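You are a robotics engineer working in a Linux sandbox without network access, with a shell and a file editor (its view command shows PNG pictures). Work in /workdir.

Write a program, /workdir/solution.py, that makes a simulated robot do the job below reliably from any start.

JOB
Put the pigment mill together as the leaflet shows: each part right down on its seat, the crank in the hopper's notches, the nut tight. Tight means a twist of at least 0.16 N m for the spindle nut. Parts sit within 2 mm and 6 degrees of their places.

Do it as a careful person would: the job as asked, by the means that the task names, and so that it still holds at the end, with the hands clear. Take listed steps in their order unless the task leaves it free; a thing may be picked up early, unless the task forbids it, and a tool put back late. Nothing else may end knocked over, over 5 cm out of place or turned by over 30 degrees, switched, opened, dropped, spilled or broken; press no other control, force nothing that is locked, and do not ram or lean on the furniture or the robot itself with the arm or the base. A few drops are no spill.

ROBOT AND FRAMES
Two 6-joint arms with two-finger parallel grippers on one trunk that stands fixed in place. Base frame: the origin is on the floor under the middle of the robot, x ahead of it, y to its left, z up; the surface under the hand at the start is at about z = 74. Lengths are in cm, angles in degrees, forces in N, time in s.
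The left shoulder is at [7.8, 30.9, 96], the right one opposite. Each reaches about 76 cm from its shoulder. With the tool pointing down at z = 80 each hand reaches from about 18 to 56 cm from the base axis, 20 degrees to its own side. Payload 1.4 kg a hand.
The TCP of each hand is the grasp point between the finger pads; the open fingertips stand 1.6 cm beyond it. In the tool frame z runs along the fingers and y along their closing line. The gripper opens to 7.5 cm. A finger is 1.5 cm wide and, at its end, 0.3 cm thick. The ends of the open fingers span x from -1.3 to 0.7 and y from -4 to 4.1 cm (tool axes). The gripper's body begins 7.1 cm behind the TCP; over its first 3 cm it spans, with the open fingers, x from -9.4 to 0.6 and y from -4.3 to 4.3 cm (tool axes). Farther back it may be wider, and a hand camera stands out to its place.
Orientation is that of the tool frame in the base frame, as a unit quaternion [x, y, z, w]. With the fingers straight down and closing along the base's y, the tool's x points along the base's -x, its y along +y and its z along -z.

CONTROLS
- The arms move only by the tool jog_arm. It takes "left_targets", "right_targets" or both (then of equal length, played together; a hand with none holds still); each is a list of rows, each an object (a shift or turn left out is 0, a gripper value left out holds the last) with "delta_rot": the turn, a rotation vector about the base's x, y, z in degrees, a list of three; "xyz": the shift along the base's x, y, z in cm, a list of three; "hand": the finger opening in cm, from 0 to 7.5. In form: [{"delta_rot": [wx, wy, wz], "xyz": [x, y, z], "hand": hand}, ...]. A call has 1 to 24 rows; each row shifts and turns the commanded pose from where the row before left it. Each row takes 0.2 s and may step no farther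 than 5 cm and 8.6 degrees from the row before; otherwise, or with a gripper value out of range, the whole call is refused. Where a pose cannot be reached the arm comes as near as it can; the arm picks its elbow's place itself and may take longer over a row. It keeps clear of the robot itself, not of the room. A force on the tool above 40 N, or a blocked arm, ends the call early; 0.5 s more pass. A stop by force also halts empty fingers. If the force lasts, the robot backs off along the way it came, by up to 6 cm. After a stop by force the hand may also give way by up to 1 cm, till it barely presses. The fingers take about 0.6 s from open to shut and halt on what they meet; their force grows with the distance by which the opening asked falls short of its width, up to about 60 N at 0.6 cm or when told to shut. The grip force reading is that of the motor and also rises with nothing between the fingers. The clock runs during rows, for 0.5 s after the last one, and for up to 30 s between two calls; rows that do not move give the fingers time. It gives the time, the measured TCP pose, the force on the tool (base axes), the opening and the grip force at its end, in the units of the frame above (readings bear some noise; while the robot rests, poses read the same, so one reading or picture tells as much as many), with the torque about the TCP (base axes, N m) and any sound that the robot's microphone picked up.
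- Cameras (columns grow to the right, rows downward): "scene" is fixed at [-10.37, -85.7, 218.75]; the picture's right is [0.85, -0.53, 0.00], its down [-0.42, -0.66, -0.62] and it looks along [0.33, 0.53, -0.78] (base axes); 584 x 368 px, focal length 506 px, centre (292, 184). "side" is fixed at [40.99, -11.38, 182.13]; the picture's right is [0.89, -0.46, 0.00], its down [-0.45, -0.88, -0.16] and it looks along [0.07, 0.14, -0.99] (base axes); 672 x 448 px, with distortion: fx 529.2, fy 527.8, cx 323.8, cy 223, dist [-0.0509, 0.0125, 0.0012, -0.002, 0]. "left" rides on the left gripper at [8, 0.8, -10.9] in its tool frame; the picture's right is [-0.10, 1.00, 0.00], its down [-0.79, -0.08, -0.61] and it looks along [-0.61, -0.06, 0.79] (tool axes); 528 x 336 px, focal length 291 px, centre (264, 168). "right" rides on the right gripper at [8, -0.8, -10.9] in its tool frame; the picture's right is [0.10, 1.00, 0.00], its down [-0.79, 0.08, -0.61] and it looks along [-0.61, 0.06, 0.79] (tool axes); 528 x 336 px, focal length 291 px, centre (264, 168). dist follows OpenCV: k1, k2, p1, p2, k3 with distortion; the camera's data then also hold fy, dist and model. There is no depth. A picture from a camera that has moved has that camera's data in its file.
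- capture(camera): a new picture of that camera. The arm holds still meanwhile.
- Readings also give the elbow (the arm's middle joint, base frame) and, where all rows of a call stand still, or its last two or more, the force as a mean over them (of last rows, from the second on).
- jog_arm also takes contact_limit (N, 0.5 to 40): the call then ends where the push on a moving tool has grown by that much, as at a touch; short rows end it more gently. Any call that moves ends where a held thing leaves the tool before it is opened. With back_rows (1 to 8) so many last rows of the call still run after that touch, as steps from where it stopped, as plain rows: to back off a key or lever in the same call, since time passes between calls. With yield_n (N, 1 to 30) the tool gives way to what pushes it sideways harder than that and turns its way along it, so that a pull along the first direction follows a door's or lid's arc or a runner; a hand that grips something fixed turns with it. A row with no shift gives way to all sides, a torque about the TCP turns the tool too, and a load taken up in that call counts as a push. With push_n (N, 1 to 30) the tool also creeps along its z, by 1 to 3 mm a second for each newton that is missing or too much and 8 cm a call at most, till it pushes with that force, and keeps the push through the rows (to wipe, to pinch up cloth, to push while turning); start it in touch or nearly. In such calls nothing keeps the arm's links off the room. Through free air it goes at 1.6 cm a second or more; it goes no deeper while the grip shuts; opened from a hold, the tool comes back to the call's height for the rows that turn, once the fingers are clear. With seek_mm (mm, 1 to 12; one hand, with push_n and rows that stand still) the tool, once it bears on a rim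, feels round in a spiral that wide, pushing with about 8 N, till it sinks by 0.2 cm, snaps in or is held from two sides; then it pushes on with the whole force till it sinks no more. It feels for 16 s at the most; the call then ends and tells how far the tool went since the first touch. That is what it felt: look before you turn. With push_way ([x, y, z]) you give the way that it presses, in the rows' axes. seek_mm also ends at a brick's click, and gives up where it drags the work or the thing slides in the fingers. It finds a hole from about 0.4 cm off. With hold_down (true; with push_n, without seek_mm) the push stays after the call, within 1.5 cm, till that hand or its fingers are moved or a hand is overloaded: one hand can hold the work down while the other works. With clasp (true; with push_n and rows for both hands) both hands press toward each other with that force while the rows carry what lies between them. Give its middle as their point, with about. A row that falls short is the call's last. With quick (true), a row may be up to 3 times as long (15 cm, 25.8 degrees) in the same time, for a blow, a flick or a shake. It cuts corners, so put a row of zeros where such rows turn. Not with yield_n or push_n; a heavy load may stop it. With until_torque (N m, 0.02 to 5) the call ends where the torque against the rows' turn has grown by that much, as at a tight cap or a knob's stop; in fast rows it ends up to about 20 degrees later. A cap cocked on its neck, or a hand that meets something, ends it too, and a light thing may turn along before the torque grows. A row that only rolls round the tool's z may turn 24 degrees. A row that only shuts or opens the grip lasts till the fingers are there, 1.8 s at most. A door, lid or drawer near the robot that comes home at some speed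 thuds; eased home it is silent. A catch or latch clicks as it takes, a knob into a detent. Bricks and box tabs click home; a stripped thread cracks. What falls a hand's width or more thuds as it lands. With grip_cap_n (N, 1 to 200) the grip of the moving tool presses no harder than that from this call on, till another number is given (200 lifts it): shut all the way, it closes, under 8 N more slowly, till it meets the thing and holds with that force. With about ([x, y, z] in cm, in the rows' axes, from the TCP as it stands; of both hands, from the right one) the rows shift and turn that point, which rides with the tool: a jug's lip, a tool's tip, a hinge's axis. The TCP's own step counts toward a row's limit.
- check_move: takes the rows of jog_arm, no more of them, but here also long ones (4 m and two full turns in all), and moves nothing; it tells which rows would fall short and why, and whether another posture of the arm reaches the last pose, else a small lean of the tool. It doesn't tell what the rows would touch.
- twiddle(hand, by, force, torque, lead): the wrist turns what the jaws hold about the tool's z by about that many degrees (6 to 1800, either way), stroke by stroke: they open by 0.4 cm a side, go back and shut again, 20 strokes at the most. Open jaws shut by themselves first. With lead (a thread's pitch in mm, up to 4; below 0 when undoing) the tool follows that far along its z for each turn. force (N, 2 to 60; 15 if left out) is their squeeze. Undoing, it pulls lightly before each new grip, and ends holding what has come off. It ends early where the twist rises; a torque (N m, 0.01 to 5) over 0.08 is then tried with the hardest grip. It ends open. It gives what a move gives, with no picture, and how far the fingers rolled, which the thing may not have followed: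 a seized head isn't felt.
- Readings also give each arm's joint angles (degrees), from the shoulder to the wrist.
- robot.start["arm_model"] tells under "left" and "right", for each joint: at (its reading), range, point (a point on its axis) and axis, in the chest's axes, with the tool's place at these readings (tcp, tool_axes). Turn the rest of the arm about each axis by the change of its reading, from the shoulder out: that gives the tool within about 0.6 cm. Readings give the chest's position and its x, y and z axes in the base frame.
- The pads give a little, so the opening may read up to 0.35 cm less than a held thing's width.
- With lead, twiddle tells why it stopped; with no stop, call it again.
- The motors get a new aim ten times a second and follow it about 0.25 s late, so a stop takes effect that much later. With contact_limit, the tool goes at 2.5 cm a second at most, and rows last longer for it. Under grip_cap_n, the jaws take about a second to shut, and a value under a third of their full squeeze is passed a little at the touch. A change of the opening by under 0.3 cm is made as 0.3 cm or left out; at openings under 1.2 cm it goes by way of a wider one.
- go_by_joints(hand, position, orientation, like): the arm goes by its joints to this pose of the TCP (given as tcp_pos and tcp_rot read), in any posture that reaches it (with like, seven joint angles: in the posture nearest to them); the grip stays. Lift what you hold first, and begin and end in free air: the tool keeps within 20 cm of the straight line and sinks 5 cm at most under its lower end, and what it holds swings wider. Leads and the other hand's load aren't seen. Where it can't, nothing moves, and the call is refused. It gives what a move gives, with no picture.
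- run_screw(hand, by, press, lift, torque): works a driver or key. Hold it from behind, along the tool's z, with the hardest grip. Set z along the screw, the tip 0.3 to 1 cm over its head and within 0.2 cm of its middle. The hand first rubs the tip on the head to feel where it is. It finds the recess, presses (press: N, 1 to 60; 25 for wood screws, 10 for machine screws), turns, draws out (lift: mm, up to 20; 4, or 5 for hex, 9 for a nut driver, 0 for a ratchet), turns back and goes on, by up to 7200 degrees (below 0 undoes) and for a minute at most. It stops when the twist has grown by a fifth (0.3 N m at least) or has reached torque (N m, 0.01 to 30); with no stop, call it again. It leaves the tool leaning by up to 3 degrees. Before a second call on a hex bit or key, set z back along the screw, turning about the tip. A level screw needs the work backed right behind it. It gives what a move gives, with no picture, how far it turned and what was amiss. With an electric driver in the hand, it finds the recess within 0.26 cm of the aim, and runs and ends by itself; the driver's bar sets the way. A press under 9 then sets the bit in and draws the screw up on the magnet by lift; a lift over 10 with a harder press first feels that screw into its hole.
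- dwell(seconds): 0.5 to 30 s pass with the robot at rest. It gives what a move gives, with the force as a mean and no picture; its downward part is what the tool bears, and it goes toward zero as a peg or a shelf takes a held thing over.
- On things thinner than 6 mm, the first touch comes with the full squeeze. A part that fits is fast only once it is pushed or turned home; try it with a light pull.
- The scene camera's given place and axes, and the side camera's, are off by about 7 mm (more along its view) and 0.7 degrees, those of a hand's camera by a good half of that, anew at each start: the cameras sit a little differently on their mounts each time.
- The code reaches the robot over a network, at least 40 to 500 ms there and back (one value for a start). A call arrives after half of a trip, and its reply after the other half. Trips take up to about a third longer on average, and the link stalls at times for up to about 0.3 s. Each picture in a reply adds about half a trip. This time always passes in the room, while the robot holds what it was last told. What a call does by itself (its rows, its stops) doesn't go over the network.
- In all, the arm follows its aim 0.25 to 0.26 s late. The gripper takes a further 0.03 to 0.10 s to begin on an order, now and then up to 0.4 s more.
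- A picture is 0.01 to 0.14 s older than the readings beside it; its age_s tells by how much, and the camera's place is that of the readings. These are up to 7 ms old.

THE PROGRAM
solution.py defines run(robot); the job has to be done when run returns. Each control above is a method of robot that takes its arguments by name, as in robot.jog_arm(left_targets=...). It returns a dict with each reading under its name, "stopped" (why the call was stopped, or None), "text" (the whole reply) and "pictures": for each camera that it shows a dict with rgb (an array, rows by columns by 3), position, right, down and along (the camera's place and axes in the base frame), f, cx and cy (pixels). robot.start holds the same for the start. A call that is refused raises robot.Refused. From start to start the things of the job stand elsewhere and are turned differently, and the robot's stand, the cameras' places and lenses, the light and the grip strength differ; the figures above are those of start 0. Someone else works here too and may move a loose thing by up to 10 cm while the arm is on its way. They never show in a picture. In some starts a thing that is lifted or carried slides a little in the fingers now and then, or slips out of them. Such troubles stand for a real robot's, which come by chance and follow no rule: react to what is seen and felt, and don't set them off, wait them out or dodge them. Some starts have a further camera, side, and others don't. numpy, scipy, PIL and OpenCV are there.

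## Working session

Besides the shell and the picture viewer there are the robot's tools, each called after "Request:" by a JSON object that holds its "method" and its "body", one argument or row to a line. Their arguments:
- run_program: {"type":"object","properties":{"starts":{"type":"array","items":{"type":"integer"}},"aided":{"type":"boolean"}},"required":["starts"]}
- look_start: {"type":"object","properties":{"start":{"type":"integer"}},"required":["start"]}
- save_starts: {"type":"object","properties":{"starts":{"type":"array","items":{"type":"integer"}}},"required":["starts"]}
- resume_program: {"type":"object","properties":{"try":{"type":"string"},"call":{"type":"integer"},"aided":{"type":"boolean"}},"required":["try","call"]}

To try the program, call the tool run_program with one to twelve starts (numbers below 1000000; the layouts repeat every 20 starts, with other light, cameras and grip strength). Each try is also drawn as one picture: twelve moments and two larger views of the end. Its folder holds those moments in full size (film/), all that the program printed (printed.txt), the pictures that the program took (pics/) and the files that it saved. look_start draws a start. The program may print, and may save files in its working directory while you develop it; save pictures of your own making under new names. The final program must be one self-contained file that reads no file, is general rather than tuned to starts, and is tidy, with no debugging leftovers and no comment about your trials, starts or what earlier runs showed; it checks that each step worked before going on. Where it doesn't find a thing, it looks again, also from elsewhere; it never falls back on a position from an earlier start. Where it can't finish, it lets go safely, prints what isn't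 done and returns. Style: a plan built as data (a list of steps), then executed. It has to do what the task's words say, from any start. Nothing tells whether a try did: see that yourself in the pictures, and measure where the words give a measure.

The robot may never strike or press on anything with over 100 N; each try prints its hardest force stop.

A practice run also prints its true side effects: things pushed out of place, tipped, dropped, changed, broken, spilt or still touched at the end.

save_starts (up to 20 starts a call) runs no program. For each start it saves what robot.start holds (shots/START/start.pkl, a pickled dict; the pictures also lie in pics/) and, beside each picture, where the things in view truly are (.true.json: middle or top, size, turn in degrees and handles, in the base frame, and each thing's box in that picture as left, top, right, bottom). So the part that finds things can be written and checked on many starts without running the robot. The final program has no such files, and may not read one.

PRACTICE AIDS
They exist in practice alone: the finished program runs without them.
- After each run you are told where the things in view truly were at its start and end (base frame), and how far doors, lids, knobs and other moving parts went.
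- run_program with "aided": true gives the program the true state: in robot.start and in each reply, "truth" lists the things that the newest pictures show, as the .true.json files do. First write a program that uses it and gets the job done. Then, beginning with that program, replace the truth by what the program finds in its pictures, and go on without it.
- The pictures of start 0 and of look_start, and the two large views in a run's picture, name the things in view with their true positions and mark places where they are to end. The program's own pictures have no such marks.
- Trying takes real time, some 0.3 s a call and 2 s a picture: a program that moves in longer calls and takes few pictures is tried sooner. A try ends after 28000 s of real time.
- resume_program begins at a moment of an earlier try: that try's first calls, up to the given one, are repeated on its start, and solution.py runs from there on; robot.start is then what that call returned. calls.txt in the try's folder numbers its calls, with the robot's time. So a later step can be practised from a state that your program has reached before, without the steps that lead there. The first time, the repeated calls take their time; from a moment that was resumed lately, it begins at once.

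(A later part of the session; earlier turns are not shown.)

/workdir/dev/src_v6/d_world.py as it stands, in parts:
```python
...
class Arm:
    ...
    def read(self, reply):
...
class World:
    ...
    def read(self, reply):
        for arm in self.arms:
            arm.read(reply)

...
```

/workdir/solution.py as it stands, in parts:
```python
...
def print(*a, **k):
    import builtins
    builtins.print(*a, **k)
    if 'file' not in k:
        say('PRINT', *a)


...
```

```bash
cd /workdir/dev/src; cat e_motion.py; sed -n 1,300p f_job.py
```

```text
# ---------------------------------------------------------------- moving

class Trouble(Exception):
    """A step did not work out."""


class Hand:
    """Moves one arm. Its joints trail their commands, so it closes in on a pose in several moves."""
    FRICTION = np.array([0.1, 0.26, 0.26, 0.6, 0.55, 0.55])     # how far each joint trails
    OPEN = 7.5

    def __init__(self, robot, world, arm):
        self.robot, self.world, self.arm, self.name = robot, world, arm, arm.name
        self.side = 1 if arm.name == "left" else -1
        self.aim = arm.angles

    def pose(self):
        return self.arm.pose()

    def heading(self):
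        """Where the fingers lean to."""
        x, y = self.pose()[:2, 1]
        return math.atan2(-x, y) / DEG

    def lean(self):
        return 180 - tilt_of(self.pose())

    def bearing(self, point):
        """The heading from the shoulder to a point."""
        x, y = (point - self.arm.points[0])[:2]
        return math.atan2(y, x) / DEG

    def jog(self, rows, **options):
        """Plays the rows; tells why they were stopped, if they were."""
        for first in range(0, len(rows), 24):
            reply = self.robot.jog_arm(**{self.name + "_targets": rows[first:first + 24]}, **options)
            self.world.read(reply)
            if reply["stopped"]:
                return reply["stopped"]
        return None

    def grip(self, opening, force=200):
        stopped = self.jog([{"hand": float(opening)}, {}], grip_cap_n=force)
        if stopped and opening == 0:
            raise Trouble(f"the {self.name} hand was stopped while closing: {stopped}")

    def glide(self, path, **options):
        """Moves through true tool poses, a row for each, adding each joint's friction the way that it turns."""
        arm, rows = self.arm, []
        angles, lead = arm.angles, np.clip(self.aim - arm.angles, -self.FRICTION, self.FRICTION)
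        command = arm.forward(angles + lead)[0]
        for target in path:
            goal = arm.solve(target, margin=0.5, start=angles)
            if goal is None:
                raise Trouble(f"the {self.name} hand cannot reach {target[:3, 3].round(1)}")
            way = goal - angles
            lead = lead + np.clip(np.abs(way) / 0.12, 0, 1) ** 2 * (np.sign(way) * self.FRICTION - lead)
            before, command, angles = command, arm.forward(goal + lead)[0], goal
            step = between(before, command)
            count = math.ceil(max(norm(step[:3]) / 4.8, norm(step[3:]) / 8.4, 0.5))
            rows += [{"xyz": (step[:3] / count).tolist(), "delta_rot": (step[3:] / count).tolist()}] * count
        stopped = self.jog(rows, **options)
        self.aim = arm.angles if stopped else angles + lead
        return stopped

    def step_to(self, target, pace=2.5):
        start = self.pose()
        step = between(start, target)
        count = max(1, math.ceil(norm(step[:3]) / pace), math.ceil(norm(step[3:]) / min(6, 3 * pace)))
        stopped = self.glide([moved(start, step * (k + 1) / count) for k in range(count)])
        if stopped:
            raise Trouble(f"the {self.name} hand was stopped: {stopped}")

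    def move(self, target, tolerance=1.5, point=(0, 0, 0), pace=2.5, tries=8):
        """Brings the tool to the target, till a point of it (tool frame) is within the tolerance."""
        for _ in range(tries):
            miss = between(self.pose() @ pose(point), target @ pose(point))
            if norm(miss[:3] * (1, 1, 0.5)) < tolerance and norm(miss[3:]) < 0.5 + 3 * tolerance:
                return
            self.step_to(target, pace)

    def travel(self, target, height, tolerance=1.5):
        """Goes to the target by way of a safe height."""
        if norm((target - self.pose())[:2, 3]) > 3:
            for T in (self.pose(), target):
                over = raised(T, max(0.0, height - T[2, 3]))
                for _ in range(8):
                    if self.reaches(over):
                        break
                    over = pose(turn((0, 0, self.bearing(over[:3, 3]))) @ (-1.5, 0, 0)) @ over
                self.move(over)
        self.move(target, tolerance)

    def reaches(self, *targets):
        return all(self.arm.solve(T) is not None for T in targets)

    def picture(self):
        """Takes a picture once both arms are at rest; their wrists creep on after a move."""
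        for _ in range(3):
            if max(arm.travel for arm in self.world.arms) > 0.5:
                self.jog([{}])
        return Picture(self.robot.capture(camera=self.name)["pictures"][self.name])



# ---------------------------------------------------------------- the job

@dataclass(frozen=True)
class Fitting:
    """How a part is gripped and where it goes."""
    model: Model
    on: Model                      # the part that it turns with
    seat: float                    # height of its seat above the mill's underside
    key: float                     # how far above the seat its key begins to engage
    aim: float                     # how well its hole has to be centred over the spindle
    handle: tuple                  # where the fingertips go
    width: float
    squeeze: float
    push: float                    # how far the hand may be commanded beyond the seat


SNUG, WIDE = 0.12, 0.3
FITTINGS = {fitting.model: fitting for fitting in (
    Fitting(BEDSTONE, MILL, 4.62, 1.2, WIDE, (0, 0, 0.5), 5.5, 60, 0.8),
    Fitting(RUNNER, MILL, 6.62, 0, SNUG, (0, 0, 0.5), 5.5, 60, 0.5),
    Fitting(HOPPER, RUNNER, 8.79, 0.8, WIDE, (0, 0, 1.0), 5.5, 45, 0.5),
    Fitting(CRANK, HOPPER, 11.64, 0.6, SNUG, (6.52, 0, 1.2), 1.6, 60, 0.5),
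    Fitting(NUT, MILL, 12.5, 0, SNUG, (0, 0, 0.5), 3.05, 40, 0.15))}

TIP = np.array([0.45, 0, 1.5])                  # the lowest corner of the leaning fingers (tool frame)
SPINDLE_TIP, THREAD_TOP, PITCH = 14.12, 13.22, 0.125
MOST_LEAN = 62                                  # beyond this the hand's camera comes near the board
STIFFNESS = 16                                  # N for each cm that a hand trails its command
TIGHT = 0.32                                    # N m, with a margin over the 0.16 asked for

SLID = (0.4, 0.4, 0.4, 7, 7, 3)                 # how far off a part may be that is loose or held,
PIVOTED = (0.7, 0.7, 0.5, 13, 13, 6)            # that has been pushed round in the fingers,
YIELDED = (0.35, 0.35, 0.35, 1.2, 1.2, 1.2)     # that is seen from an arm under load,
HUNG = (0.02, 0.02, 0.6, 0.3, 0.3, 3)           # or that has caught on the spindle


class Job:
    def __init__(self, robot):
        self.world = World(robot.start)
        self.hands = [Hand(robot, self.world, arm) for arm in self.world.arms]
        self.mill = self.part(MILL)
        self.crank_yaw = self.worker = self.source = self.hold = None
        for arm in self.world.arms:
            self.world.track(arm, arm.camera, Picture(robot.start["pictures"][arm.name]))

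    def part(self, model):
        return self.world.parts[model.name]

    def other(self, hand):
        return self.hands[hand is self.hands[0]]

    def safe_height(self):
        return self.world.board.pose()[2, 3] + 19

    def on_mill(self, part):
        """The part's pose relative to the mill base."""
        return inv(self.mill.pose()) @ part.pose()

    def height(self, part):
        return self.on_mill(part)[2, 3]

    def is_on_spindle(self, part, depth):
        return self.height(part) < SPINDLE_TIP - depth and norm(self.on_mill(part)[:2, 3]) < 0.7

    def is_mounted(self, part):
        return part in self.world.stacked(self.mill)

    # ------------------------------------------------------------ looking

    def look(self, hand, loose=None, turned=None, wanted=()):
        """Takes a picture and updates all that it shows. Tells for each known part whether it was seen in its place.

        The loose part may have shifted, the turned one may have any yaw, and the wanted ones are searched for.
        """
        world, camera, picture = self.world, hand.arm.camera, hand.picture()
        known = sorted((part for part in world.parts.values() if part.known), key=lambda part: part is loose)
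        for part in known:
            world.line_up(part, camera, picture)
        seen = {}
        for part in known:
            if part is turned:
                world.check_yaw(part, camera, picture)
            if part is self.mill:
                seen[part] = world.track(part, camera, picture, [YIELDED], hand.arm)
            elif part is not loose:
                seen[part] = world.track(part, camera, picture)
            elif part.parent is self.other(hand).arm:
                seen[part] = world.track(part, camera, picture, [YIELDED], part.parent)
            else:
                slacks = {world.board: [SLID], hand.arm: [SLID, PIVOTED]}.get(part.parent, [HUNG, SLID])
                seen[part] = world.track(part, camera, picture, slacks)
                if seen[part] and part.model is HOPPER:
                    world.sharpen_yaw(part, camera, picture)
        for part in world.parts.values():
            strayed = seen.get(part) is False and part.parent is world.board and part is not self.mill
            if strayed or (part in wanted and not part.known):
                world.search(part, camera, picture)
        return seen

    def confirm(self, part, turned=None):
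        """Both cameras look at the part; tells whether either saw it. A held part's own hand sees it best."""
        seen = self.look(self.worker, part, turned)[part]
        placed = seen and part.parent is self.worker.arm
        return self.look(self.other(self.worker), None if placed else part, turned)[part] or seen

    def lookouts(self, near=None):
        """Poses to search from, with their hands: first around a point, then all over the table."""
        height = self.world.board.pose()[2, 3] + 21
        if near is not None:
            hand = min(self.hands, key=lambda hand: norm(hand.arm.points[0] - near))
            for back, swing in ((9, 0), (12, 25), (12, -25)):
                heading = hand.bearing(near) + swing
                place = np.r_[near[:2], height] - turn((0, 0, heading)) @ (back, 0, 0)
                yield hand, pose(place, tool_axes(heading, 14))
        for x, y, heading in ((43, 14, -20), (47, 26, 0), (33, 22, -10), (50, 18, 10), (38, 44, 15), (36, 12, -35)):
            for hand in self.hands:
                yield hand, pose((x, hand.side * y, height), tool_axes(hand.side * heading, 12))

    def find(self, parts, near=None):
        """Looks from one place after another till the parts are known."""
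        for hand, lookout in self.lookouts(near):
            if all(part.known for part in parts):
                return
            if hand.reaches(lookout):
                self.make_room(hand, lookout)
                hand.travel(lookout, self.safe_height())
                self.look(hand, wanted=parts)
        missing = [part.name for part in parts if not part.known]
        if missing:
            raise Trouble("cannot find the " + " and the ".join(missing))

    def make_room(self, hand, target):
        other = self.other(hand)
        if norm((other.pose() - target)[:2, 3]) < 20:
            self.park(other)

    def park(self, hand):
        height = self.safe_height()
        hand.travel(pose((36, hand.side * 30, height + 4), tool_axes(0, 15)), height)

    def watch(self, hand):
        """Puts a hand beside the mill, its camera on the spindle."""
        axis = self.mill.pose()[:3, 3]
        for swing, lean in ((28, 40), (20, 40), (28, 48), (10, 45)):
            heading = hand.bearing(axis) - hand.side * swing
            post = pose(axis + turn((0, 0, heading)) @ (-13, 0, 17.5), tool_axes(heading, lean))
            if hand.reaches(post):
                if norm(between(hand.pose(), post)) > 5:
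                    hand.travel(post, self.safe_height())
                top = self.world.stacked(self.mill)[-1]
                self.look(hand, turned=top if top.model in (MILL, RUNNER, HOPPER) else None)
                return
        raise Trouble(f"the {hand.name} hand cannot get a view of the mill")

    # ------------------------------------------------------------ picking up

    def grasp_pose(self, fitting, heading, lean, T=None):
        T = self.part(fitting.model).pose() if T is None else T
        axes = leaning(T) @ tool_axes(heading, lean)
        return pose(apply(T, fitting.handle) - axes @ TIP, axes)

    def final_yaws(self, fitting):
        """The yaws (base frame) at which the part may sit. The crank is to lie as it does in the kit."""
        if fitting.model is NUT:
            return yaw_of(self.part(NUT).pose()) + np.arange(-90, 91, 10)
        yaw = yaw_of(self.part(fitting.on).pose())
        if fitting.model in (BEDSTONE, RUNNER):
            return yaw + np.arange(0, 360, 90)
        if fitting.model is HOPPER:
            return yaw + 90 * round(wrap(self.crank_yaw - yaw) / 90) + np.array([0, 180])
        return [yaw + 180 * round(wrap(self.crank_yaw - yaw) / 180)]

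    def is_clear(self, tool, opening, but):
        points = apply(tool, hand_points(opening))
        return not any(part.shape.holds(apply(inv(part.pose()), points), 0.6).any()
                       for part in self.world.parts.values() if part.known and part is not but)

    def plan_grasp(self, fitting):
        """The hand, its heading and lean, such that it can both take the part and put it on the mill."""
        part, axis = self.part(fitting.model), self.mill.pose()[:3, 3]
        place, yaw, options = part.pose()[:3, 3], yaw_of(part.pose()), []
        for hand, lean, heading, final in itertools.product(self.hands, (40, 46, 52), yaw + np.arange(0, 360, 6),
                                                            self.final_yaws(fitting)):
            swing, off = wrap(heading - hand.bearing(place)), wrap(heading + final - yaw - hand.bearing(axis))
            cost = (swing ** 2 + 3 * off ** 2 + 0.8 * wrap(final - yaw) ** 2 + 150 * (lean - 40)
                    + 3000 * (hand.side * (place - axis)[1] < 0))
            if fitting.model is CRANK:      # it cannot roll in fingers that close along its arm
                cost += 300 * abs(wrap(heading - yaw + 90, 180))
            if abs(swing) < 85 and abs(off) < 50:
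                options.append((cost, hand, wrap(heading), lean, final))
        for _, hand, heading, lean, final in sorted(options, key=lambda option: option[0]):
            grasp = self.grasp_pose(fitting, heading, lean)
            put = [self.grasp_pose(fitting, heading + final - yaw, lean, upright(axis + (0, 0, z), final))
                   for z in (fitting.seat, SPINDLE_TIP + 2)]
            if (all(self.is_clear(raised(grasp, z), fitting.width + 2, part) for z in (0, 2, 4, 7))
                    and hand.reaches(*put, grasp, raised(grasp, put[1][2, 3] - grasp[2, 3]))):
                return hand, heading, lean, final - yaw
        raise Trouble(f"no way to grip the {part.name}")

    def overview(self, hand, fitting, heading, lean):
        """A pose over the part from which the hand's camera looks down on it as steeply as it can."""
        for steep in (20, 28, lean):
            view = self.grasp_pose(fitting, heading, steep) @ pose((0, 0, -6 - (steep - 20) / 10))
            if hand.reaches(view) and self.is_clear(view, Hand.OPEN, self.part(fitting.model)):
                return view
        return raised(self.grasp_pose(fitting, heading, lean), 7)

    def close_in(self, hand, fitting, heading, lean):
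        """Brings open fingers around the part, looking on the way. Tells whether the part stayed in its place."""
        part = self.part(fitting.model)
        planned, above = part.pose(), 3.5 if fitting.model in (CRANK, HOPPER) else 2.2
        self.watch(self.other(hand))
        hand.grip(min(Hand.OPEN, fitting.width + 2.5))
        hand.travel(self.overview(hand, fitting, heading, lean), self.safe_height(), 0.8)
        for height, tolerance, pace in ((above, 0.25, 1.5), (0.3, 0.15, 0.6), (0, 0.12, 0.3)):
            seen = self.look(hand, part, turned=part if height == above else None)[part]
            change = between(planned, part.pose())
            if not seen or norm(change[:3]) > 1.5 or norm(change[3:]) > 15:
                part.known = seen or norm(change[:3]) > 1.5
                hand.move(raised(hand.pose(), max(0.0, planned[2, 3] + 10 - hand.pose()[2, 3])))
                return False
            hand.move(raised(self.grasp_pose(fitting, heading, lean), height), tolerance, TIP, pace)
        return True

    def approach(self, fitting):
        """Gets a hand around the part, anew if the part has been moved. Returns the hand and the turn planned."""
        part = self.part(fitting.model)
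        for _ in range(6):
            if not part.known:
                self.find([part], part.pose()[:3, 3])
            hand, heading, lean, turning = self.plan_grasp(fitting)
            if self.close_in(hand, fitting, heading, lean):
                return hand, turning
        raise Trouble(f"the {part.name} does not stay where it is seen")

    def take(self, hand, fitting):
        hand.grip(0, fitting.squeeze)
        self.part(fitting.model).hand_over(hand.arm, (0.15, 0.15, 0.1, 2, 2, 1.5))
        self.check_grip(hand, fitting)

    def holds(self, hand, fitting):
        return abs(hand.arm.opening - fitting.width) < 0.55

    def check_grip(self, hand, fitting):
        if not self.holds(hand, fitting):
            raise Trouble(f"the {fitting.model.name} is not in the {hand.name} hand")

    # ------------------------------------------------------------ putting on the spindle

    def observe(self, hand, fitting):
        """Both cameras look at the held part."""
        part = self.part(fitting.model)
        self.check_grip(hand, fitting)
        part.loosen((0.03, 0.03, 0.03, 0.5, 0.5, 0.3))
        if not self.confirm(part):
            raise Trouble(f"lost sight of the {part.name}")
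        if fitting.aim == SNUG and self.is_on_spindle(part, 1.3):
            self.world.centre(part, self.mill)

    def bring(self, hand, part, height, yaw, tolerance, tries=10):
        """Brings the held part upright onto the spindle's axis, at a height and yaw relative to the mill."""
        target = self.mill.pose() @ upright((0, 0, height), yaw) @ inv(part.local)
        if 180 - tilt_of(target) > MOST_LEAN:
            raise Trouble(f"the {part.name} has turned too far in the fingers")
        hand.move(target, tolerance, part.local[:3, 3], tries=tries)

    def sink(self, hand, part, height, stride, push=0.5, behind=0.0):
        """Lowers the held part to a height, or till it bears or skids. Returns how far the hand trails its command."""
        free, track = None, None
        while behind < push and self.height(part) - behind > height + 0.1:
            before = self.height(part)
            drop = min(stride if behind < 0.3 else 0.25, before - behind - height)
            hand.step_to(raised(hand.pose(), -drop), pace=0.5)
            behind = max(0.0, behind + drop - (before - self.height(part)) - 0.04)
            if behind < 0.05 or free is None:
                free, track = min(hand.arm.force[2], np.inf if free is None else free + 1), hand.pose()
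            elif behind > 0.12 and (hand.arm.force[2] - free > STIFFNESS * push - 2
                                    or norm((hand.pose() - track)[:2, 3]) > push):
                break
        return behind

    def thread_on(self, hand, fitting, yaw):
        """Gets the part's hole over the spindle's tip."""
        part = self.part(fitting.model)
        self.bring(hand, part, SPINDLE_TIP + 1.8, yaw, 0.5)
        self.observe(hand, fitting)
        for _ in range(6):
            for _ in range(3):
                self.bring(hand, part, SPINDLE_TIP + 0.4, yaw, 0.07)
                self.observe(hand, fitting)
                if norm(self.on_mill(part)[:2, 3]) < fitting.aim:
                    break
            for height in (0.05, -0.3):
                self.bring(hand, part, SPINDLE_TIP + height, yaw, 0.0, tries=1)
            behind = self.sink(hand, part, SPINDLE_TIP - 1.0, 0.35)
            self.observe(hand, fitting)
            if self.is_on_spindle(part, 0.35):
                return
```

```bash
cd /workdir/dev/src; sed -n 301,600p f_job.py; cat g_plan.py
```

```text
            hand.step_to(raised(hand.pose(), behind + 0.8), pace=0.5)
        raise Trouble(f"the {part.name} does not go onto the spindle")

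    def press(self, hand, fitting, behind=0.0):
        """Pushes the held part toward its seat, and looks. Returns how far the hand trails its command."""
        behind = self.sink(hand, self.part(fitting.model), fitting.seat - 1.0, 0.35, fitting.push, behind)
        hand.arm.forget_play(0.6)
        self.observe(hand, fitting)
        return behind

    def stir(self, hand, part, yaw, sweep):
        """Works the held part round the spindle's axis under a light push, till its key drops in."""
        start = self.height(part)
        for x, y, way in ((0, 0, 0), (0, 0, 1), (0, 0, -1), (1, 0, 0), (0, 1, 1), (-1, 0, 0), (0, -1, -1), (0, 0, 0)):
            height = self.height(part) + np.clip((hand.arm.force[2] - 5) / STIFFNESS, -0.2, 0.15)
            place = upright((0.2 * x, 0.2 * y, height), yaw + way * sweep)
            hand.step_to(self.mill.pose() @ place @ inv(part.local), pace=1)
            if self.height(part) < start - 0.4:
                return

    def ease(self, hand, behind):
        """Takes the push off the held part."""
        for lift in (behind, 0.2, 0.2, 0.2):
            hand.step_to(raised(hand.pose(), lift), pace=0.5)
            if hand.arm.force[2] < 4.5:
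                return

    def settle(self, hand, fitting, yaw):
        """Lowers the part along the spindle and onto its seat, feeling for its key."""
        part, ready = self.part(fitting.model), fitting.seat + fitting.key + 0.35
        for sweep in (4, 7, 10):
            behind = self.sink(hand, part, ready, 1.5, push=0.8)
            self.observe(hand, fitting)
            if self.height(part) < ready + 0.5:
                if fitting.key:
                    self.bring(hand, part, ready - 0.1, yaw, 0.08, tries=4)
                behind = self.press(hand, fitting)
            if not self.is_down(fitting, 0.3):
                self.stir(hand, part, yaw, sweep)
                behind = self.press(hand, fitting, max(0.0, hand.arm.force[2] / STIFFNESS))
            down = self.is_down(fitting, 0.3)
            self.ease(hand, behind)
            if down:
                return
            self.bring(hand, part, self.height(part) + 0.5, yaw, 0.08, tries=2)
        raise Trouble(f"the {part.name} does not go down to its seat")

    def let_go(self, hand, fitting):
        """Opens the fingers, lifts them off what is under their tips, and draws them back."""
        hand.grip(min(Hand.OPEN, fitting.width + 1.4))
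        hand.step_to(raised(hand.pose(), 0.7), pace=0.5)
        hand.move(hand.pose() @ pose((0, 0, -5.5)), pace=1.2)

    def mount(self, fitting):
        """Notes that the part has been left on the spindle."""
        part, height = self.part(fitting.model), THREAD_TOP if fitting.model is NUT else fitting.seat
        place = self.mill.pose() @ upright((0, 0, height), yaw_of(self.on_mill(part)))
        part.put(self.part(fitting.on), place, (0.02, 0.02, 0.04, 0.1, 0.1, 2))

    def forget(self, part):
        """Notes that the part has got away, and lies somewhere below where it was."""
        place = np.r_[part.pose()[:2, 3], self.world.board.pose()[2, 3]]
        part.put(self.world.board, upright(place, yaw_of(part.pose())), SLID)
        part.known = False

    def is_down(self, fitting, gap):
        """Whether the part is level on the axis, and no farther from its seat than the gap."""
        T = self.on_mill(self.part(fitting.model))
        return -0.5 < T[2, 3] - fitting.seat < gap and tilt_of(T) < 5 and norm(T[:2, 3]) < 0.5

    def is_seated(self, fitting):
        return self.is_mounted(self.part(fitting.model)) and self.is_down(fitting, 0.2)

    def nearest_yaw(self, fitting, yaw):
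        """The final yaw, relative to the mill, that is nearest to a yaw in the base frame."""
        return min(self.final_yaws(fitting), key=lambda final: abs(wrap(final - yaw))) - yaw_of(self.mill.pose())

    def carry(self, fitting):
        """Takes the part and gets it onto the spindle. Returns its yaw on the mill."""
        part = self.part(fitting.model)
        hand, turning = self.approach(fitting)
        self.worker, self.source, self.hold = hand, part.pose(), inv(part.pose()) @ hand.pose()
        self.take(hand, fitting)
        hand.move(raised(hand.pose(), 3), pace=1)
        self.look(hand, part)
        hand.move(raised(hand.pose(), SPINDLE_TIP + 1.8 - self.height(part)), 1.0, pace=1.8)
        self.check_grip(hand, fitting)
        yaw = self.nearest_yaw(fitting, yaw_of(self.source) + turning)
        self.thread_on(hand, fitting, yaw)
        return yaw

    def is_at(self, hand, fitting):
        return norm(apply(hand.pose(), TIP) - apply(self.part(fitting.model).pose(), fitting.handle)) < 2

    def reach_in(self, hand, fitting, grasp):
        """Brings open fingers around a part that is on the spindle."""
        grasp = inv(self.mill.pose()) @ grasp
        hand.grip(min(Hand.OPEN, fitting.width + 2.2))
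        hand.travel(self.mill.pose() @ grasp @ pose((0, 0, -5)), self.safe_height(), 0.3)
        self.look(hand)
        hand.move(self.mill.pose() @ grasp @ pose((0, 0, -1.5)), 0.3, TIP, pace=1)
        hand.move(self.mill.pose() @ grasp, 0.15, TIP, pace=1)

    def put_back(self, hand, fitting):
        """Returns the held part to where it was taken from, on a slant that lays it flat if it droops."""
        part, clear = self.part(fitting.model), SPINDLE_TIP + 2
        hand.move(raised(hand.pose(), max(0.0, clear - self.height(part))), 0.8, pace=1)
        for back, height in ((1, clear), (1, 8), (0.4, 4), (0, 1.5)):
            hand.move(self.source @ pose((-back * fitting.handle[0], 0, height)) @ self.hold, 0.5, pace=1.5)
        self.set_down(hand, fitting, self.world.board, -1.0)

    def set_down(self, hand, fitting, support, height):
        """Lowers the held part till it bears on what is under it, and leaves it there."""
        part = self.part(fitting.model)
        with contextlib.suppress(Trouble):
            self.sink(hand, part, height, 0.35, 0.3)
        part.hand_over(support, SLID)
        self.let_go(hand, fitting)

    def recover(self, fitting):
        """After trouble with a part: frees the hand, and makes sure whether the part is on the spindle."""
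        part, hand = self.part(fitting.model), self.worker
        if hand and part.parent is hand.arm:
            hand.jog([{}] * 4)
            if not self.holds(hand, fitting):
                if norm(self.on_mill(part)[:2, 3]) < 1:
                    self.mount(fitting)
                else:
                    hand.grip(Hand.OPEN)
            elif self.is_on_spindle(part, 1.0) and self.height(part) < fitting.seat + fitting.key + 1.5:
                self.set_down(hand, fitting, self.part(fitting.on), fitting.seat)
            else:
                self.put_back(hand, fitting)
        if self.is_mounted(part):
            if self.is_at(hand, fitting):
                self.let_go(hand, fitting)
            self.watch(self.other(hand))
            if self.confirm(part, turned=part) and self.height(part) > fitting.seat - 0.5:
                return
        self.forget(part)

    def persevere(self, fitting, action):
        for attempt in range(7):
            try:
                if attempt:
                    self.recover(fitting)
                return action()
            except Trouble as trouble:
                print(f"Trouble with the {fitting.model.name}: {trouble}.")
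        raise Trouble(f"gave up on the {fitting.model.name}")

    # ------------------------------------------------------------ turning the nut

    def nut_pose(self, heading):
        """The tool around the nut, high enough for the fingertips to pass over the crank."""
        return raised(self.grasp_pose(FITTINGS[NUT], heading, 40), 0.35)

    def swing(self, hand, angle, stride, **options):
        """Turns the hand about the spindle, following its thread; below 0 is clockwise, and down."""
        mill, start = self.mill.pose(), hand.pose()
        angles = np.linspace(0, angle, math.ceil(abs(angle) / stride) + 1)[1:]
        return hand.glide([mill @ upright((0, 0, a * PITCH / 360), a) @ inv(mill) @ start for a in angles], **options)

    def regrip_nut(self, hand, heading, squeeze):
        """Opens the fingers, swings them round to the heading, and takes the nut where the camera sees it."""
        nut, start = self.part(NUT), hand.heading()
        hand.grip(5.2)
        headings = np.linspace(start, heading, math.ceil(abs(heading - start) / 7.5) + 1)
        if hand.glide([raised(self.nut_pose(h), 0.25) for h in headings]):
            raise Trouble(f"the {hand.name} hand was stopped beside the nut")
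        nut.loosen((0, 0, 0.03, 0, 0, 0))
        if not self.look(hand, turned=self.part(RUNNER))[nut]:
            raise Trouble("lost sight of the nut")
        hand.move(self.nut_pose(heading), 0.13, TIP, tries=3)
        hand.move(self.nut_pose(heading), 0.4, TIP, tries=2)
        hand.grip(0, squeeze)
        self.check_grip(hand, FITTINGS[NUT])

    def snug(self, hand, idle):
        """Turns the nut in small steps till the twist, less the arm's own friction, says that it is tight."""
        twists = [0.0]
        while twists[-1] < TIGHT and len(twists) < 26 and self.holds(hand, FITTINGS[NUT]):
            self.swing(hand, -1.5, 2)
            twists.append(hand.arm.torque[2] - idle)
        self.swing(hand, 1.5, 2)
        return np.mean(sorted(twists)[-3:]) > 0.75 * TIGHT

    def run_down(self, gap):
        """Turns the nut stroke by stroke till it is this near to its seat or, with no gap, till it is tight."""
        hand, nut, fitting, idle = self.worker, self.part(NUT), FITTINGS[NUT], [0.08]
        middle = hand.bearing(self.mill.pose()[:3, 3])
        self.park(self.other(hand))
        if not self.is_at(hand, fitting):
            self.reach_in(hand, fitting, self.nut_pose(middle))
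        for _ in range(45):
            self.regrip_nut(hand, middle + 34, 20)
            left = self.height(nut) - fitting.seat
            if self.height(nut) > THREAD_TOP - 0.1:
                hand.step_to(raised(hand.pose(), -0.12))
            binds = self.swing(hand, -74, 6.8 if gap else 3.2, until_torque=0.15) or left < -0.06
            if gap and left < (0.2 if binds else gap):
                return self.let_go(hand, fitting)
            if not binds:
                idle.append(hand.arm.torque[2])
                continue
            self.regrip_nut(hand, middle + 18, 30)
            if not self.is_seated(fitting):
                self.swing(hand, 16, 4)
            elif not gap and self.snug(hand, np.median(idle)):
                return self.let_go(hand, fitting)
        raise Trouble("the nut does not go down")

    # ------------------------------------------------------------ the steps of the plan

    def survey(self):
        self.find(list(self.world.parts.values()))
        for hand in self.hands:
            self.watch(hand)
        self.crank_yaw = yaw_of(self.part(CRANK).pose())

    def stack(self, model):
        fitting, part = FITTINGS[model], self.part(model)

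        def attempt():
            if self.is_seated(fitting):
                return
            if self.is_mounted(part):
                lean = np.clip(self.worker.lean(), 40, 46)
                self.reach_in(self.worker, fitting, self.grasp_pose(fitting, self.worker.heading(), lean))
                yaw = self.nearest_yaw(fitting, yaw_of(part.pose()))
                self.take(self.worker, fitting)
            else:
                yaw = self.carry(fitting)
            self.settle(self.worker, fitting, yaw)
            self.mount(fitting)
            self.let_go(self.worker, fitting)
            if not (self.confirm(part) and self.is_seated(fitting)):
                raise Trouble(f"the {part.name} is not on its seat")

        self.persevere(fitting, attempt)

    def screw_nut(self, gap):
        fitting, nut = FITTINGS[NUT], self.part(NUT)

        def attempt():
            if not self.is_mounted(nut):
                self.carry(fitting)
                self.sink(self.worker, nut, THREAD_TOP - 0.35, 0.15, fitting.push)
                self.swing(self.worker, -30, 6)
                self.mount(fitting)
            self.run_down(gap)

        self.persevere(fitting, attempt)

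    def straighten_crank(self):
        """Looks at the mill from both sides, and turns the crank by its knob to where the leaflet has it."""
        fitting, crank = FITTINGS[CRANK], self.part(CRANK)
        for _ in range(4):
            for hand in self.hands:
                self.watch(hand)
                self.look(hand, turned=self.part(RUNNER))
            error = wrap(yaw_of(self.mill.pose()) - yaw_of(crank.pose()), 90)
            error += 90 * round(wrap(self.crank_yaw - yaw_of(crank.pose()) - error) / 90)
            if abs(error) < 2.5:
                return
            knob = apply(crank.pose(), fitting.handle)
            hand = min(self.hands, key=lambda hand: norm(hand.arm.points[0] - knob))
            self.reach_in(hand, fitting, raised(self.grasp_pose(fitting, hand.bearing(knob) - error / 2, 40), 0.6))
            hand.grip(0, 15)
            goal = self.mill.pose() @ upright((0, 0, 0), error) @ inv(self.mill.pose()) @ hand.pose()
            self.swing(hand, error, 3)
            hand.move(goal, 0.12, tries=2)
            self.let_go(hand, fitting)
            play = np.clip(error, -3, 3)
            for part, angle in ((crank, play), (self.part(HOPPER), 0), (self.part(RUNNER), error - play)):
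                part.correct(np.array([0, 0, 0, 0, 0, angle]))
                part.loosen((0, 0, 0, 0, 0, 3))
        print(f"The crank is left {error:.0f} degrees from where the leaflet has it.")

    def inspect(self):
        seen = [self.look(hand) for hand in self.hands]
        loose = [model.name for model, fitting in FITTINGS.items()
                 if not (self.is_seated(fitting) and any(view[self.part(model)] for view in seen))]
        if loose:
            raise Trouble("not seen on its seat: " + ", ".join(loose))

    def withdraw(self):
        """Sets down whatever is still held, and takes both hands away."""
        for hand in self.hands:
            try:
                for fitting in FITTINGS.values():
                    if self.part(fitting.model).parent is hand.arm:
                        self.recover(fitting)
                hand.grip(Hand.OPEN)
                self.park(hand)
            except Trouble as trouble:
                print(f"While withdrawing: {trouble}.")


# ---------------------------------------------------------------- the plan

PLAN = [
    ("find the parts", Job.survey),
    ("seat the bedstone on the square boss", Job.stack, BEDSTONE),
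    ("lay the runner stone on the bedstone", Job.stack, RUNNER),
    ("seat the hopper on the runner's square", Job.stack, HOPPER),
    ("lay the crank in the hopper's notches", Job.stack, CRANK),
    ("screw the nut onto the spindle", Job.screw_nut, 0.17),
    ("turn the crank as the leaflet shows it", Job.straighten_crank),
    ("tighten the nut", Job.screw_nut, 0),
    ("check that all parts sit right", Job.inspect),
]


def run(robot):
    job, to_do = Job(robot), list(PLAN)
    try:
        while to_do:
            _, action, *arguments = to_do[0]
            action(job, *arguments)
            to_do.pop(0)
        print("The mill is put together.")
    except (Trouble, robot.Refused) as trouble:
        print(f"Stopped: {trouble}. Not done: {'; '.join(step[0] for step in to_do)}.")
    job.withdraw()
```

```bash
cd /workdir; cp -r dev/src dev/src_v7; dev/mk.sh a_geom.py b_shapes.py c_vision.py d_world.py e_motion.py f_job.py g_plan.py; awk 'length>120{print FILENAME": "FNR": "length}' solution.py; python3 - <<'E'
import ast,re,collections
s=open('/workdir/solution.py').read()
t=ast.parse(s)
names=[]
for n in ast.walk(t):
    if isinstance(n,(ast.FunctionDef,ast.ClassDef)): names.append(n.name)
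    if isinstance(n,ast.Assign):
        for x in n.targets:
            for y in ast.walk(x):
                if isinstance(y,ast.Name): names.append(y.id)
                if isinstance(y,ast.Attribute): names.append(y.attr)
    if isinstance(n,(ast.Import,ast.ImportFrom)):
        for a in n.names: names.append(a.asname or a.name)
for n in sorted(set(names)):
    if len(re.findall(r'\b'+re.escape(n)+r'\b',s))<2: print('unused',n)
E
grep -n "open(\|truth\|debug" solution.py
```

```text
1541 solution.py
```

Request:
{"method": "run_program", "body": {
  "starts": [100,101,102,103,104,105,106,107,108,109,110,111]
}}

```text
start 100: the program ran to its end; ended at 1040 s after 649 calls; force stops 0; side effects: none; picture: runs/021_start100/film.png
truly, at the start (base frame, cm): bedstone middle [52.0, 15.0, 76.3], turned -70.0 degrees; runner stone middle [52.0, -18.5, 76.8], turned -55.0 degrees; copper hopper middle [52.8, 25.5, 77.0], turned -30.0 degrees; crank middle [59.8, -29.0, 78.1], turned -90.0 degrees; spindle nut middle [51.4, -29.0, 76.0], turned -90.0 degrees; mill base middle [54.4, -2.0, 82.3], turned -90.0 degrees; kit board middle [57.8, -2.0, 75.0], turned -90.0 degrees
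truly, at the end (base frame, cm): bedstone middle [54.5, -1.9, 80.9], turned -91.0 degrees; runner stone middle [54.6, -1.9, 83.4], turned -91.0 degrees; copper hopper middle [54.6, -1.9, 85.8], turned -91.0 degrees; crank middle [54.6, -2.4, 88.9], turned -90.0 degrees; spindle nut middle [54.5, -1.9, 88.5], turned -81.0 degrees; mill base middle [54.5, -1.9, 82.3], turned -91.0 degrees; kit board middle [57.8, -2.0, 75.0], turned -90.0 degrees
The mill is put together.

start 101: the program ran to its end; ended at 906 s after 677 calls; force stops 0; side effects: none; picture: runs/021_start101/film.png
truly, at the start (base frame, cm): bedstone middle [52.0, 15.0, 76.3], turned -70.0 degrees; runner stone middle [52.0, -18.5, 76.8], turned -55.0 degrees; copper hopper middle [52.8, 25.5, 77.0], turned -30.0 degrees; crank middle [59.8, -29.0, 78.1], turned -90.0 degrees; spindle nut middle [51.4, -29.0, 76.0], turned -90.0 degrees
truly, at the end (base frame, cm): bedstone middle [54.5, -2.0, 80.9], turned -91.0 degrees; runner stone middle [54.6, -1.9, 83.4], turned -91.0 degrees; copper hopper middle [54.6, -2.0, 85.8], turned -90.0 degrees; crank middle [54.6, -2.4, 88.9], turned -89.0 degrees; spindle nut middle [54.5, -1.9, 88.5], turned -80.0 degrees; mill base middle [54.5, -1.9, 82.3], turned -91.0 degrees; kit board middle [57.8, -2.0, 75.0], turned -90.0 degrees
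The mill is put together.

start 102: the program ran to its end; ended at 1052 s after 762 calls; force stops 0; side effects: none; picture: runs/021_start102/film.png
truly, at the start (base frame, cm): bedstone middle [52.0, 15.0, 76.3], turned -70.0 degrees; runner stone middle [52.0, -18.5, 76.8], turned -55.0 degrees; copper hopper middle [52.8, 25.5, 77.0], turned -30.0 degrees; crank middle [59.8, -29.0, 78.1], turned -90.0 degrees; spindle nut middle [51.4, -29.0, 76.0], turned -90.0 degrees
truly, at the end (base frame, cm): bedstone middle [54.6, -1.9, 80.9], turned -94.0 degrees; runner stone middle [54.6, -1.9, 83.4], turned -92.0 degrees; copper hopper middle [54.6, -1.9, 85.8], turned -92.0 degrees; crank middle [54.6, -2.4, 88.9], turned -90.0 degrees; spindle nut middle [54.6, -1.9, 88.5], turned -81.0 degrees; mill base middle [54.6, -1.9, 82.3], turned -92.0 degrees; kit board middle [57.8, -2.0, 75.0], turned -90.0 degrees
The mill is put together.

start 103: the program ran to its end; ended at 906 s after 711 calls; force stops 0; side effects: none; picture: runs/021_start103/film.png
truly, at the start (base frame, cm): bedstone middle [52.0, 15.0, 76.3], turned -70.0 degrees; runner stone middle [52.0, -18.5, 76.8], turned -55.0 degrees; copper hopper middle [52.8, 25.5, 77.0], turned -30.0 degrees; crank middle [59.8, -29.0, 78.1], turned -90.0 degrees; spindle nut middle [51.4, -29.0, 76.0], turned -90.0 degrees; mill base middle [54.4, -2.0, 82.3], turned -90.0 degrees; kit board middle [57.8, -2.0, 75.0], turned -90.0 degrees
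truly, at the end (base frame, cm): bedstone middle [54.5, -1.9, 80.9], turned -88.0 degrees; runner stone middle [54.5, -2.0, 83.4], turned -91.0 degrees; copper hopper middle [54.5, -2.0, 85.8], turned -92.0 degrees; crank middle [54.5, -2.4, 88.9], turned -91.0 degrees; spindle nut middle [54.5, -1.9, 88.5], turned -81.0 degrees; mill base middle [54.5, -1.9, 82.3], turned -91.0 degrees; kit board middle [57.8, -2.0, 75.0], turned -90.0 degrees
The mill is put together.

start 104: the program ran to its end; ended at 832 s after 701 calls; force stops 0; side effects: none; picture: runs/021_start104/film.png
truly, at the start (base frame, cm): bedstone middle [52.0, 15.0, 76.3], turned -70.0 degrees; runner stone middle [52.0, -18.5, 76.8], turned -55.0 degrees; copper hopper middle [52.8, 25.5, 77.0], turned -30.0 degrees; crank middle [59.8, -29.0, 78.1], turned -90.0 degrees; spindle nut middle [51.4, -29.0, 76.0], turned -90.0 degrees
truly, at the end (base frame, cm): bedstone middle [54.5, -2.0, 80.9], turned -91.0 degrees; runner stone middle [54.5, -1.9, 83.4], turned -91.0 degrees; copper hopper middle [54.5, -2.0, 85.8], turned -92.0 degrees; crank middle [54.5, -2.4, 88.9], turned -91.0 degrees; spindle nut middle [54.5, -1.9, 88.5], turned -81.0 degrees; mill base middle [54.5, -1.9, 82.3], turned -91.0 degrees; kit board middle [57.8, -2.0, 75.0], turned -90.0 degrees
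The mill is put together.

start 105: the program ran to its end; ended at 948 s after 684 calls; force stops 0; side effects: none; picture: runs/021_start105/film.png
truly, at the start (base frame, cm): bedstone middle [52.0, 15.0, 76.3], turned -70.0 degrees; runner stone middle [52.0, -18.5, 76.8], turned -55.0 degrees; copper hopper middle [52.8, 25.5, 77.0], turned -30.0 degrees; crank middle [59.8, -29.0, 78.1], turned -90.0 degrees; spindle nut middle [51.4, -29.0, 76.0], turned -90.0 degrees
truly, at the end (base frame, cm): bedstone middle [54.5, -2.0, 80.9], turned -90.0 degrees; runner stone middle [54.6, -1.9, 83.4], turned -91.0 degrees; copper hopper middle [54.6, -2.0, 85.8], turned -91.0 degrees; crank middle [54.5, -2.4, 88.9], turned -90.0 degrees; spindle nut middle [54.5, -1.9, 88.5], turned -80.0 degrees; mill base middle [54.5, -1.9, 82.3], turned -91.0 degrees; kit board middle [57.8, -2.0, 75.0], turned -90.0 degrees
The mill is put together.

start 106: the program ran to its end; ended at 912 s after 663 calls; force stops 0; side effects: none; picture: runs/021_start106/film.png
truly, at the start (base frame, cm): bedstone middle [52.0, 15.0, 76.3], turned -70.0 degrees; runner stone middle [52.0, -18.5, 76.8], turned -55.0 degrees; copper hopper middle [52.8, 25.5, 77.0], turned -30.0 degrees; crank middle [59.8, -29.0, 78.1], turned -90.0 degrees; spindle nut middle [51.4, -29.0, 76.0], turned -90.0 degrees; mill base middle [54.4, -2.0, 82.3], turned -90.0 degrees; kit board middle [57.8, -2.0, 75.0], turned -90.0 degrees
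truly, at the end (base frame, cm): bedstone middle [54.6, -1.9, 80.9], turned -89.0 degrees; runner stone middle [54.6, -1.9, 83.4], turned -90.0 degrees; copper hopper middle [54.7, -1.9, 85.8], turned -89.0 degrees; crank middle [54.6, -2.4, 88.9], turned -90.0 degrees; spindle nut middle [54.5, -1.9, 88.5], turned -80.0 degrees; mill base middle [54.5, -1.9, 82.3], turned -91.0 degrees; kit board middle [57.8, -2.0, 75.0], turned -90.0 degrees
The mill is put together.

start 107: the program ran to its end; ended at 915 s after 679 calls; force stops 0; side effects: none; picture: runs/021_start107/film.png
truly, at the start (base frame, cm): bedstone middle [52.0, 15.0, 76.3], turned -70.0 degrees; runner stone middle [52.0, -18.5, 76.8], turned -55.0 degrees; copper hopper middle [52.8, 25.5, 77.0], turned -30.0 degrees; crank middle [59.8, -29.0, 78.1], turned -90.0 degrees; spindle nut middle [51.4, -29.0, 76.0], turned -90.0 degrees
truly, at the end (base frame, cm): bedstone middle [54.5, -2.0, 80.9], turned -90.0 degrees; runner stone middle [54.6, -1.9, 83.4], turned -91.0 degrees; copper hopper middle [54.6, -1.9, 85.8], turned -91.0 degrees; crank middle [54.5, -2.4, 88.9], turned -91.0 degrees; spindle nut middle [54.5, -1.9, 88.5], turned -80.0 degrees; mill base middle [54.5, -1.9, 82.3], turned -91.0 degrees; kit board middle [57.8, -2.0, 75.0], turned -90.0 degrees
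The mill is put together.

start 108: the program ran to its end; ended at 927 s after 690 calls; force stops 0; side effects: none; picture: runs/021_start108/film.png
truly, at the start (base frame, cm): bedstone middle [52.0, 15.0, 76.3], turned -70.0 degrees; runner stone middle [52.0, -18.5, 76.8], turned -55.0 degrees; copper hopper middle [52.8, 25.5, 77.0], turned -30.0 degrees; crank middle [59.8, -29.0, 78.1], turned -90.0 degrees; spindle nut middle [51.4, -29.0, 76.0], turned -90.0 degrees
truly, at the end (base frame, cm): bedstone middle [54.5, -1.9, 80.9], turned -91.0 degrees; runner stone middle [54.5, -1.9, 83.4], turned -91.0 degrees; copper hopper middle [54.5, -2.0, 85.8], turned -91.0 degrees; crank middle [54.5, -2.4, 88.9], turned -90.0 degrees; spindle nut middle [54.5, -1.9, 88.5], turned -80.0 degrees; mill base middle [54.5, -1.9, 82.3], turned -91.0 degrees; kit board middle [57.8, -2.0, 75.0], turned -90.0 degrees
The mill is put together.

start 109: the program ran to its end; ended at 843 s after 691 calls; force stops 0; side effects: none; picture: runs/021_start109/film.png
truly, at the start (base frame, cm): bedstone middle [52.0, 15.0, 76.3], turned -70.0 degrees; runner stone middle [52.0, -18.5, 76.8], turned -55.0 degrees; copper hopper middle [52.8, 25.5, 77.0], turned -30.0 degrees; crank middle [59.8, -29.0, 78.1], turned -90.0 degrees; spindle nut middle [51.4, -29.0, 76.0], turned -90.0 degrees
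truly, at the end (base frame, cm): bedstone middle [54.6, -1.9, 80.9], turned -91.0 degrees; runner stone middle [54.6, -1.9, 83.4], turned -91.0 degrees; copper hopper middle [54.6, -2.0, 85.8], turned -91.0 degrees; crank middle [54.6, -2.4, 88.9], turned -89.0 degrees; spindle nut middle [54.5, -1.9, 88.5], turned -81.0 degrees; mill base middle [54.5, -1.9, 82.3], turned -91.0 degrees; kit board middle [57.8, -2.0, 75.0], turned -90.0 degrees
The mill is put together.

start 110: the program ran to its end; ended at 843 s after 657 calls; force stops 0; side effects: none; picture: runs/021_start110/film.png
truly, at the start (base frame, cm): bedstone middle [52.0, 15.0, 76.3], turned -70.0 degrees; runner stone middle [52.0, -18.5, 76.8], turned -55.0 degrees; copper hopper middle [52.8, 25.5, 77.0], turned -30.0 degrees; crank middle [59.8, -29.0, 78.1], turned -90.0 degrees; spindle nut middle [51.4, -29.0, 76.0], turned -90.0 degrees
truly, at the end (base frame, cm): bedstone middle [54.6, -1.9, 80.9], turned -91.0 degrees; runner stone middle [54.6, -1.9, 83.4], turned -90.0 degrees; copper hopper middle [54.6, -1.9, 85.8], turned -89.0 degrees; crank middle [54.6, -2.4, 88.9], turned -88.0 degrees; spindle nut middle [54.5, -1.9, 88.5], turned -78.0 degrees; mill base middle [54.5, -1.9, 82.3], turned -91.0 degrees; kit board middle [57.8, -2.0, 75.0], turned -90.0 degrees
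The mill is put together.

start 111: the program ran to its end; ended at 936 s after 721 calls; force stops 0; side effects: none; picture: runs/021_start111/film.png
truly, at the start (base frame, cm): bedstone middle [52.0, 15.0, 76.3], turned -70.0 degrees; runner stone middle [52.0, -18.5, 76.8], turned -55.0 degrees; copper hopper middle [52.8, 25.5, 77.0], turned -30.0 degrees; crank middle [59.8, -29.0, 78.1], turned -90.0 degrees; spindle nut middle [51.4, -29.0, 76.0], turned -90.0 degrees
truly, at the end (base frame, cm): bedstone middle [54.5, -2.0, 80.9], turned -92.0 degrees; runner stone middle [54.6, -1.9, 83.4], turned -90.0 degrees; copper hopper middle [54.6, -2.0, 85.8], turned -90.0 degrees; crank middle [54.6, -2.4, 88.9], turned -89.0 degrees; spindle nut middle [54.5, -1.9, 88.5], turned -78.0 degrees; mill base middle [54.5, -1.9, 82.3], turned -91.0 degrees; kit board middle [57.8, -2.0, 75.0], turned -90.0 degrees
The mill is put together.
```

View /workdir/runs/021_start100/film.png

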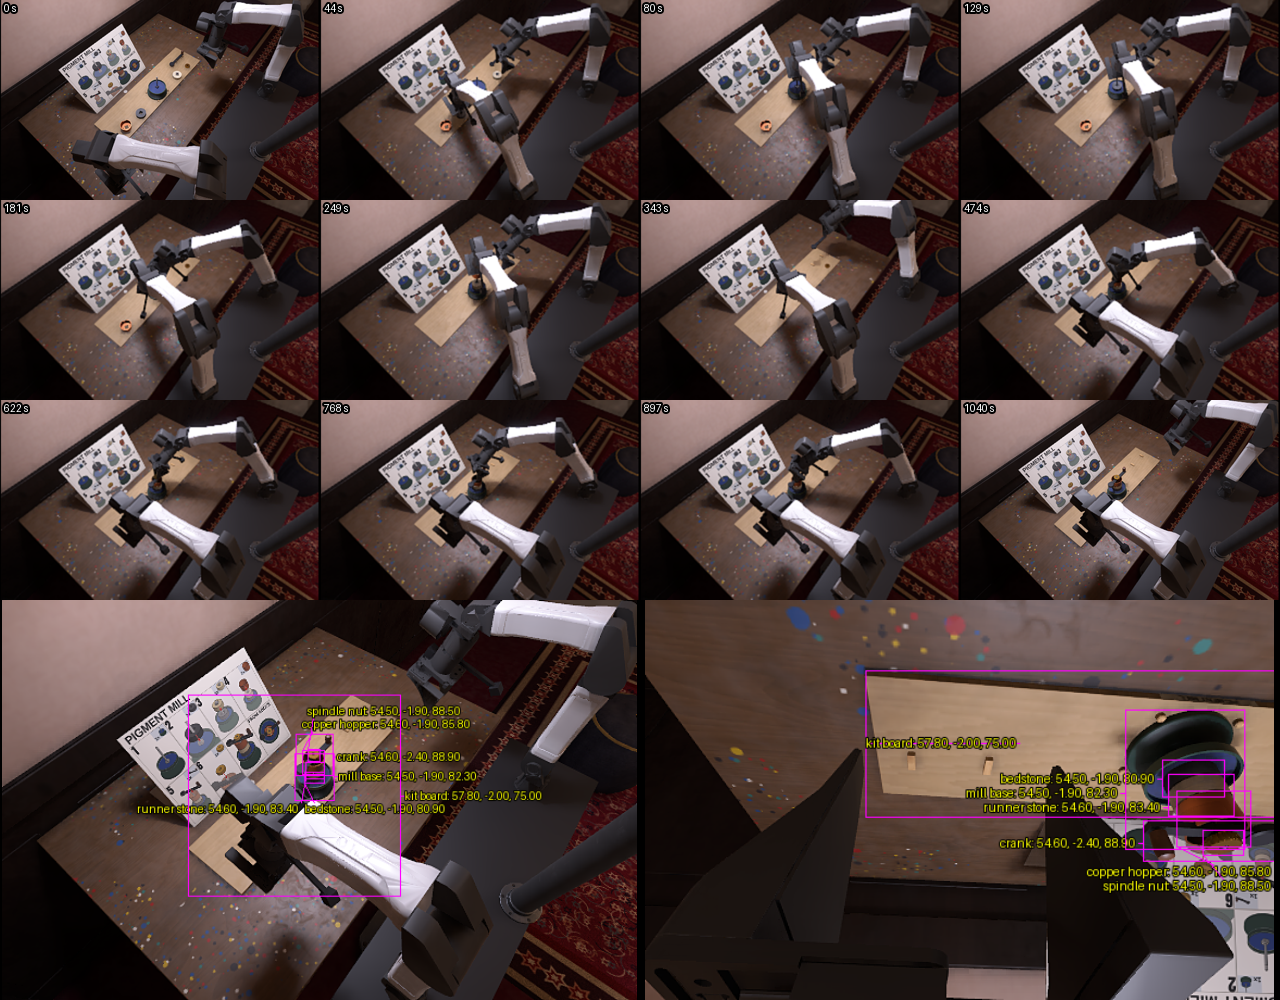

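```bash
cd /workdir; ls runs/021_start100 runs/021_start100/film; cat runs/021_start1*/printed.txt | sort | uniq -c; tail -30 runs/021_start100/calls.txt | cut -c1-220; cat dev/t1.py
```

```text
runs/021_start100:
calls.txt
film
film.png
pics
printed.txt
solution.py

runs/021_start100/film:
00_0s.png
01_44s.png
02_80s.png
03_129s.png
04_181s.png
05_249s.png
06_343s.png
07_474s.png
08_622s.png
09_768s.png
10_897s.png
11_1040s.png
     12 The mill is put together.
620 1001.6 s jog_arm
621 1002.6 s jog_arm
622 1005.0 s jog_arm
623 1006.0 s jog_arm
624 1007.2 s jog_arm
625 1008.3 s jog_arm
626 1009.5 s jog_arm
627 1010.6 s jog_arm
628 1011.7 s jog_arm
629 1012.8 s jog_arm
630 1013.9 s jog_arm
631 1015.0 s jog_arm
632 1016.1 s jog_arm
633 1017.2 s jog_arm
634 1018.4 s jog_arm
635 1019.5 s jog_arm
636 1020.7 s jog_arm
637 1021.8 s jog_arm
638 1022.9 s jog_arm
639 1024.0 s jog_arm
640 1025.1 s jog_arm
641 1027.0 s jog_arm
642 1028.3 s jog_arm
643 1030.3 s jog_arm
644 1031.4 s jog_arm
645 1031.8 s capture
646 1033.0 s capture
647 1035.2 s jog_arm
648 1036.7 s jog_arm
649 1040.2 s jog_arm
import glob,re,numpy as np,collections
B=collections.defaultdict(list); ends=[]
for d in sorted(glob.glob('/workdir/runs/01[567]_*')):
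    L=open(d+'/dbg.txt').read().splitlines(); prev=None
    idx=[i for i,l in enumerate(L) if 'SNUG' in l]
    if not idx: continue
    i=idx[-1]; idle=float(L[i].split()[-1]); j=i-2; rows=[]
    while 'swing' in L[j]:
        m=re.search(r"T \[(.*?)\].*'spin': ([-\d.]+).*'mill': ([-\d.]+)",L[j]); rows.append((float(m[2])-float(m[3])-90,float(m[1].split()[2])-idle)); j-=1
    rows=rows[::-1]
    for a,b in zip(rows,rows[1:]):
        if b[0]<a[0]: B[int(b[0]//2*2)].append(b[1])
    ends.append((rows[0][0],rows[-1][0],len(idx)))
for k in sorted(B,reverse=True): print(k,len(B[k]),np.percentile(B[k],[10,50,90]).round(2))
print(np.array(ends).T)
```

```bash
cd /workdir; ls runs/021_start100/pics | tail -8; python3 - <<'E'
import glob
from PIL import Image
ims=[]
for d in sorted(glob.glob('/workdir/runs/021_start1*')):
    p=sorted(glob.glob(d+'/pics/*_right.png'))
    ims.append(Image.open(p[-1]).convert('RGB').rotate(180))
w,h=ims[0].size
M=Image.new('RGB',(w*3,h*4))
for i,m in enumerate(ims): M.paste(m,((i%3)*w,(i//3)*h))
M.save('/workdir/z.png')
E
```

```text
666_right.json
666_right.png
676_right.json
676_right.png
703_left.json
703_left.png
704_right.json
704_right.png
```

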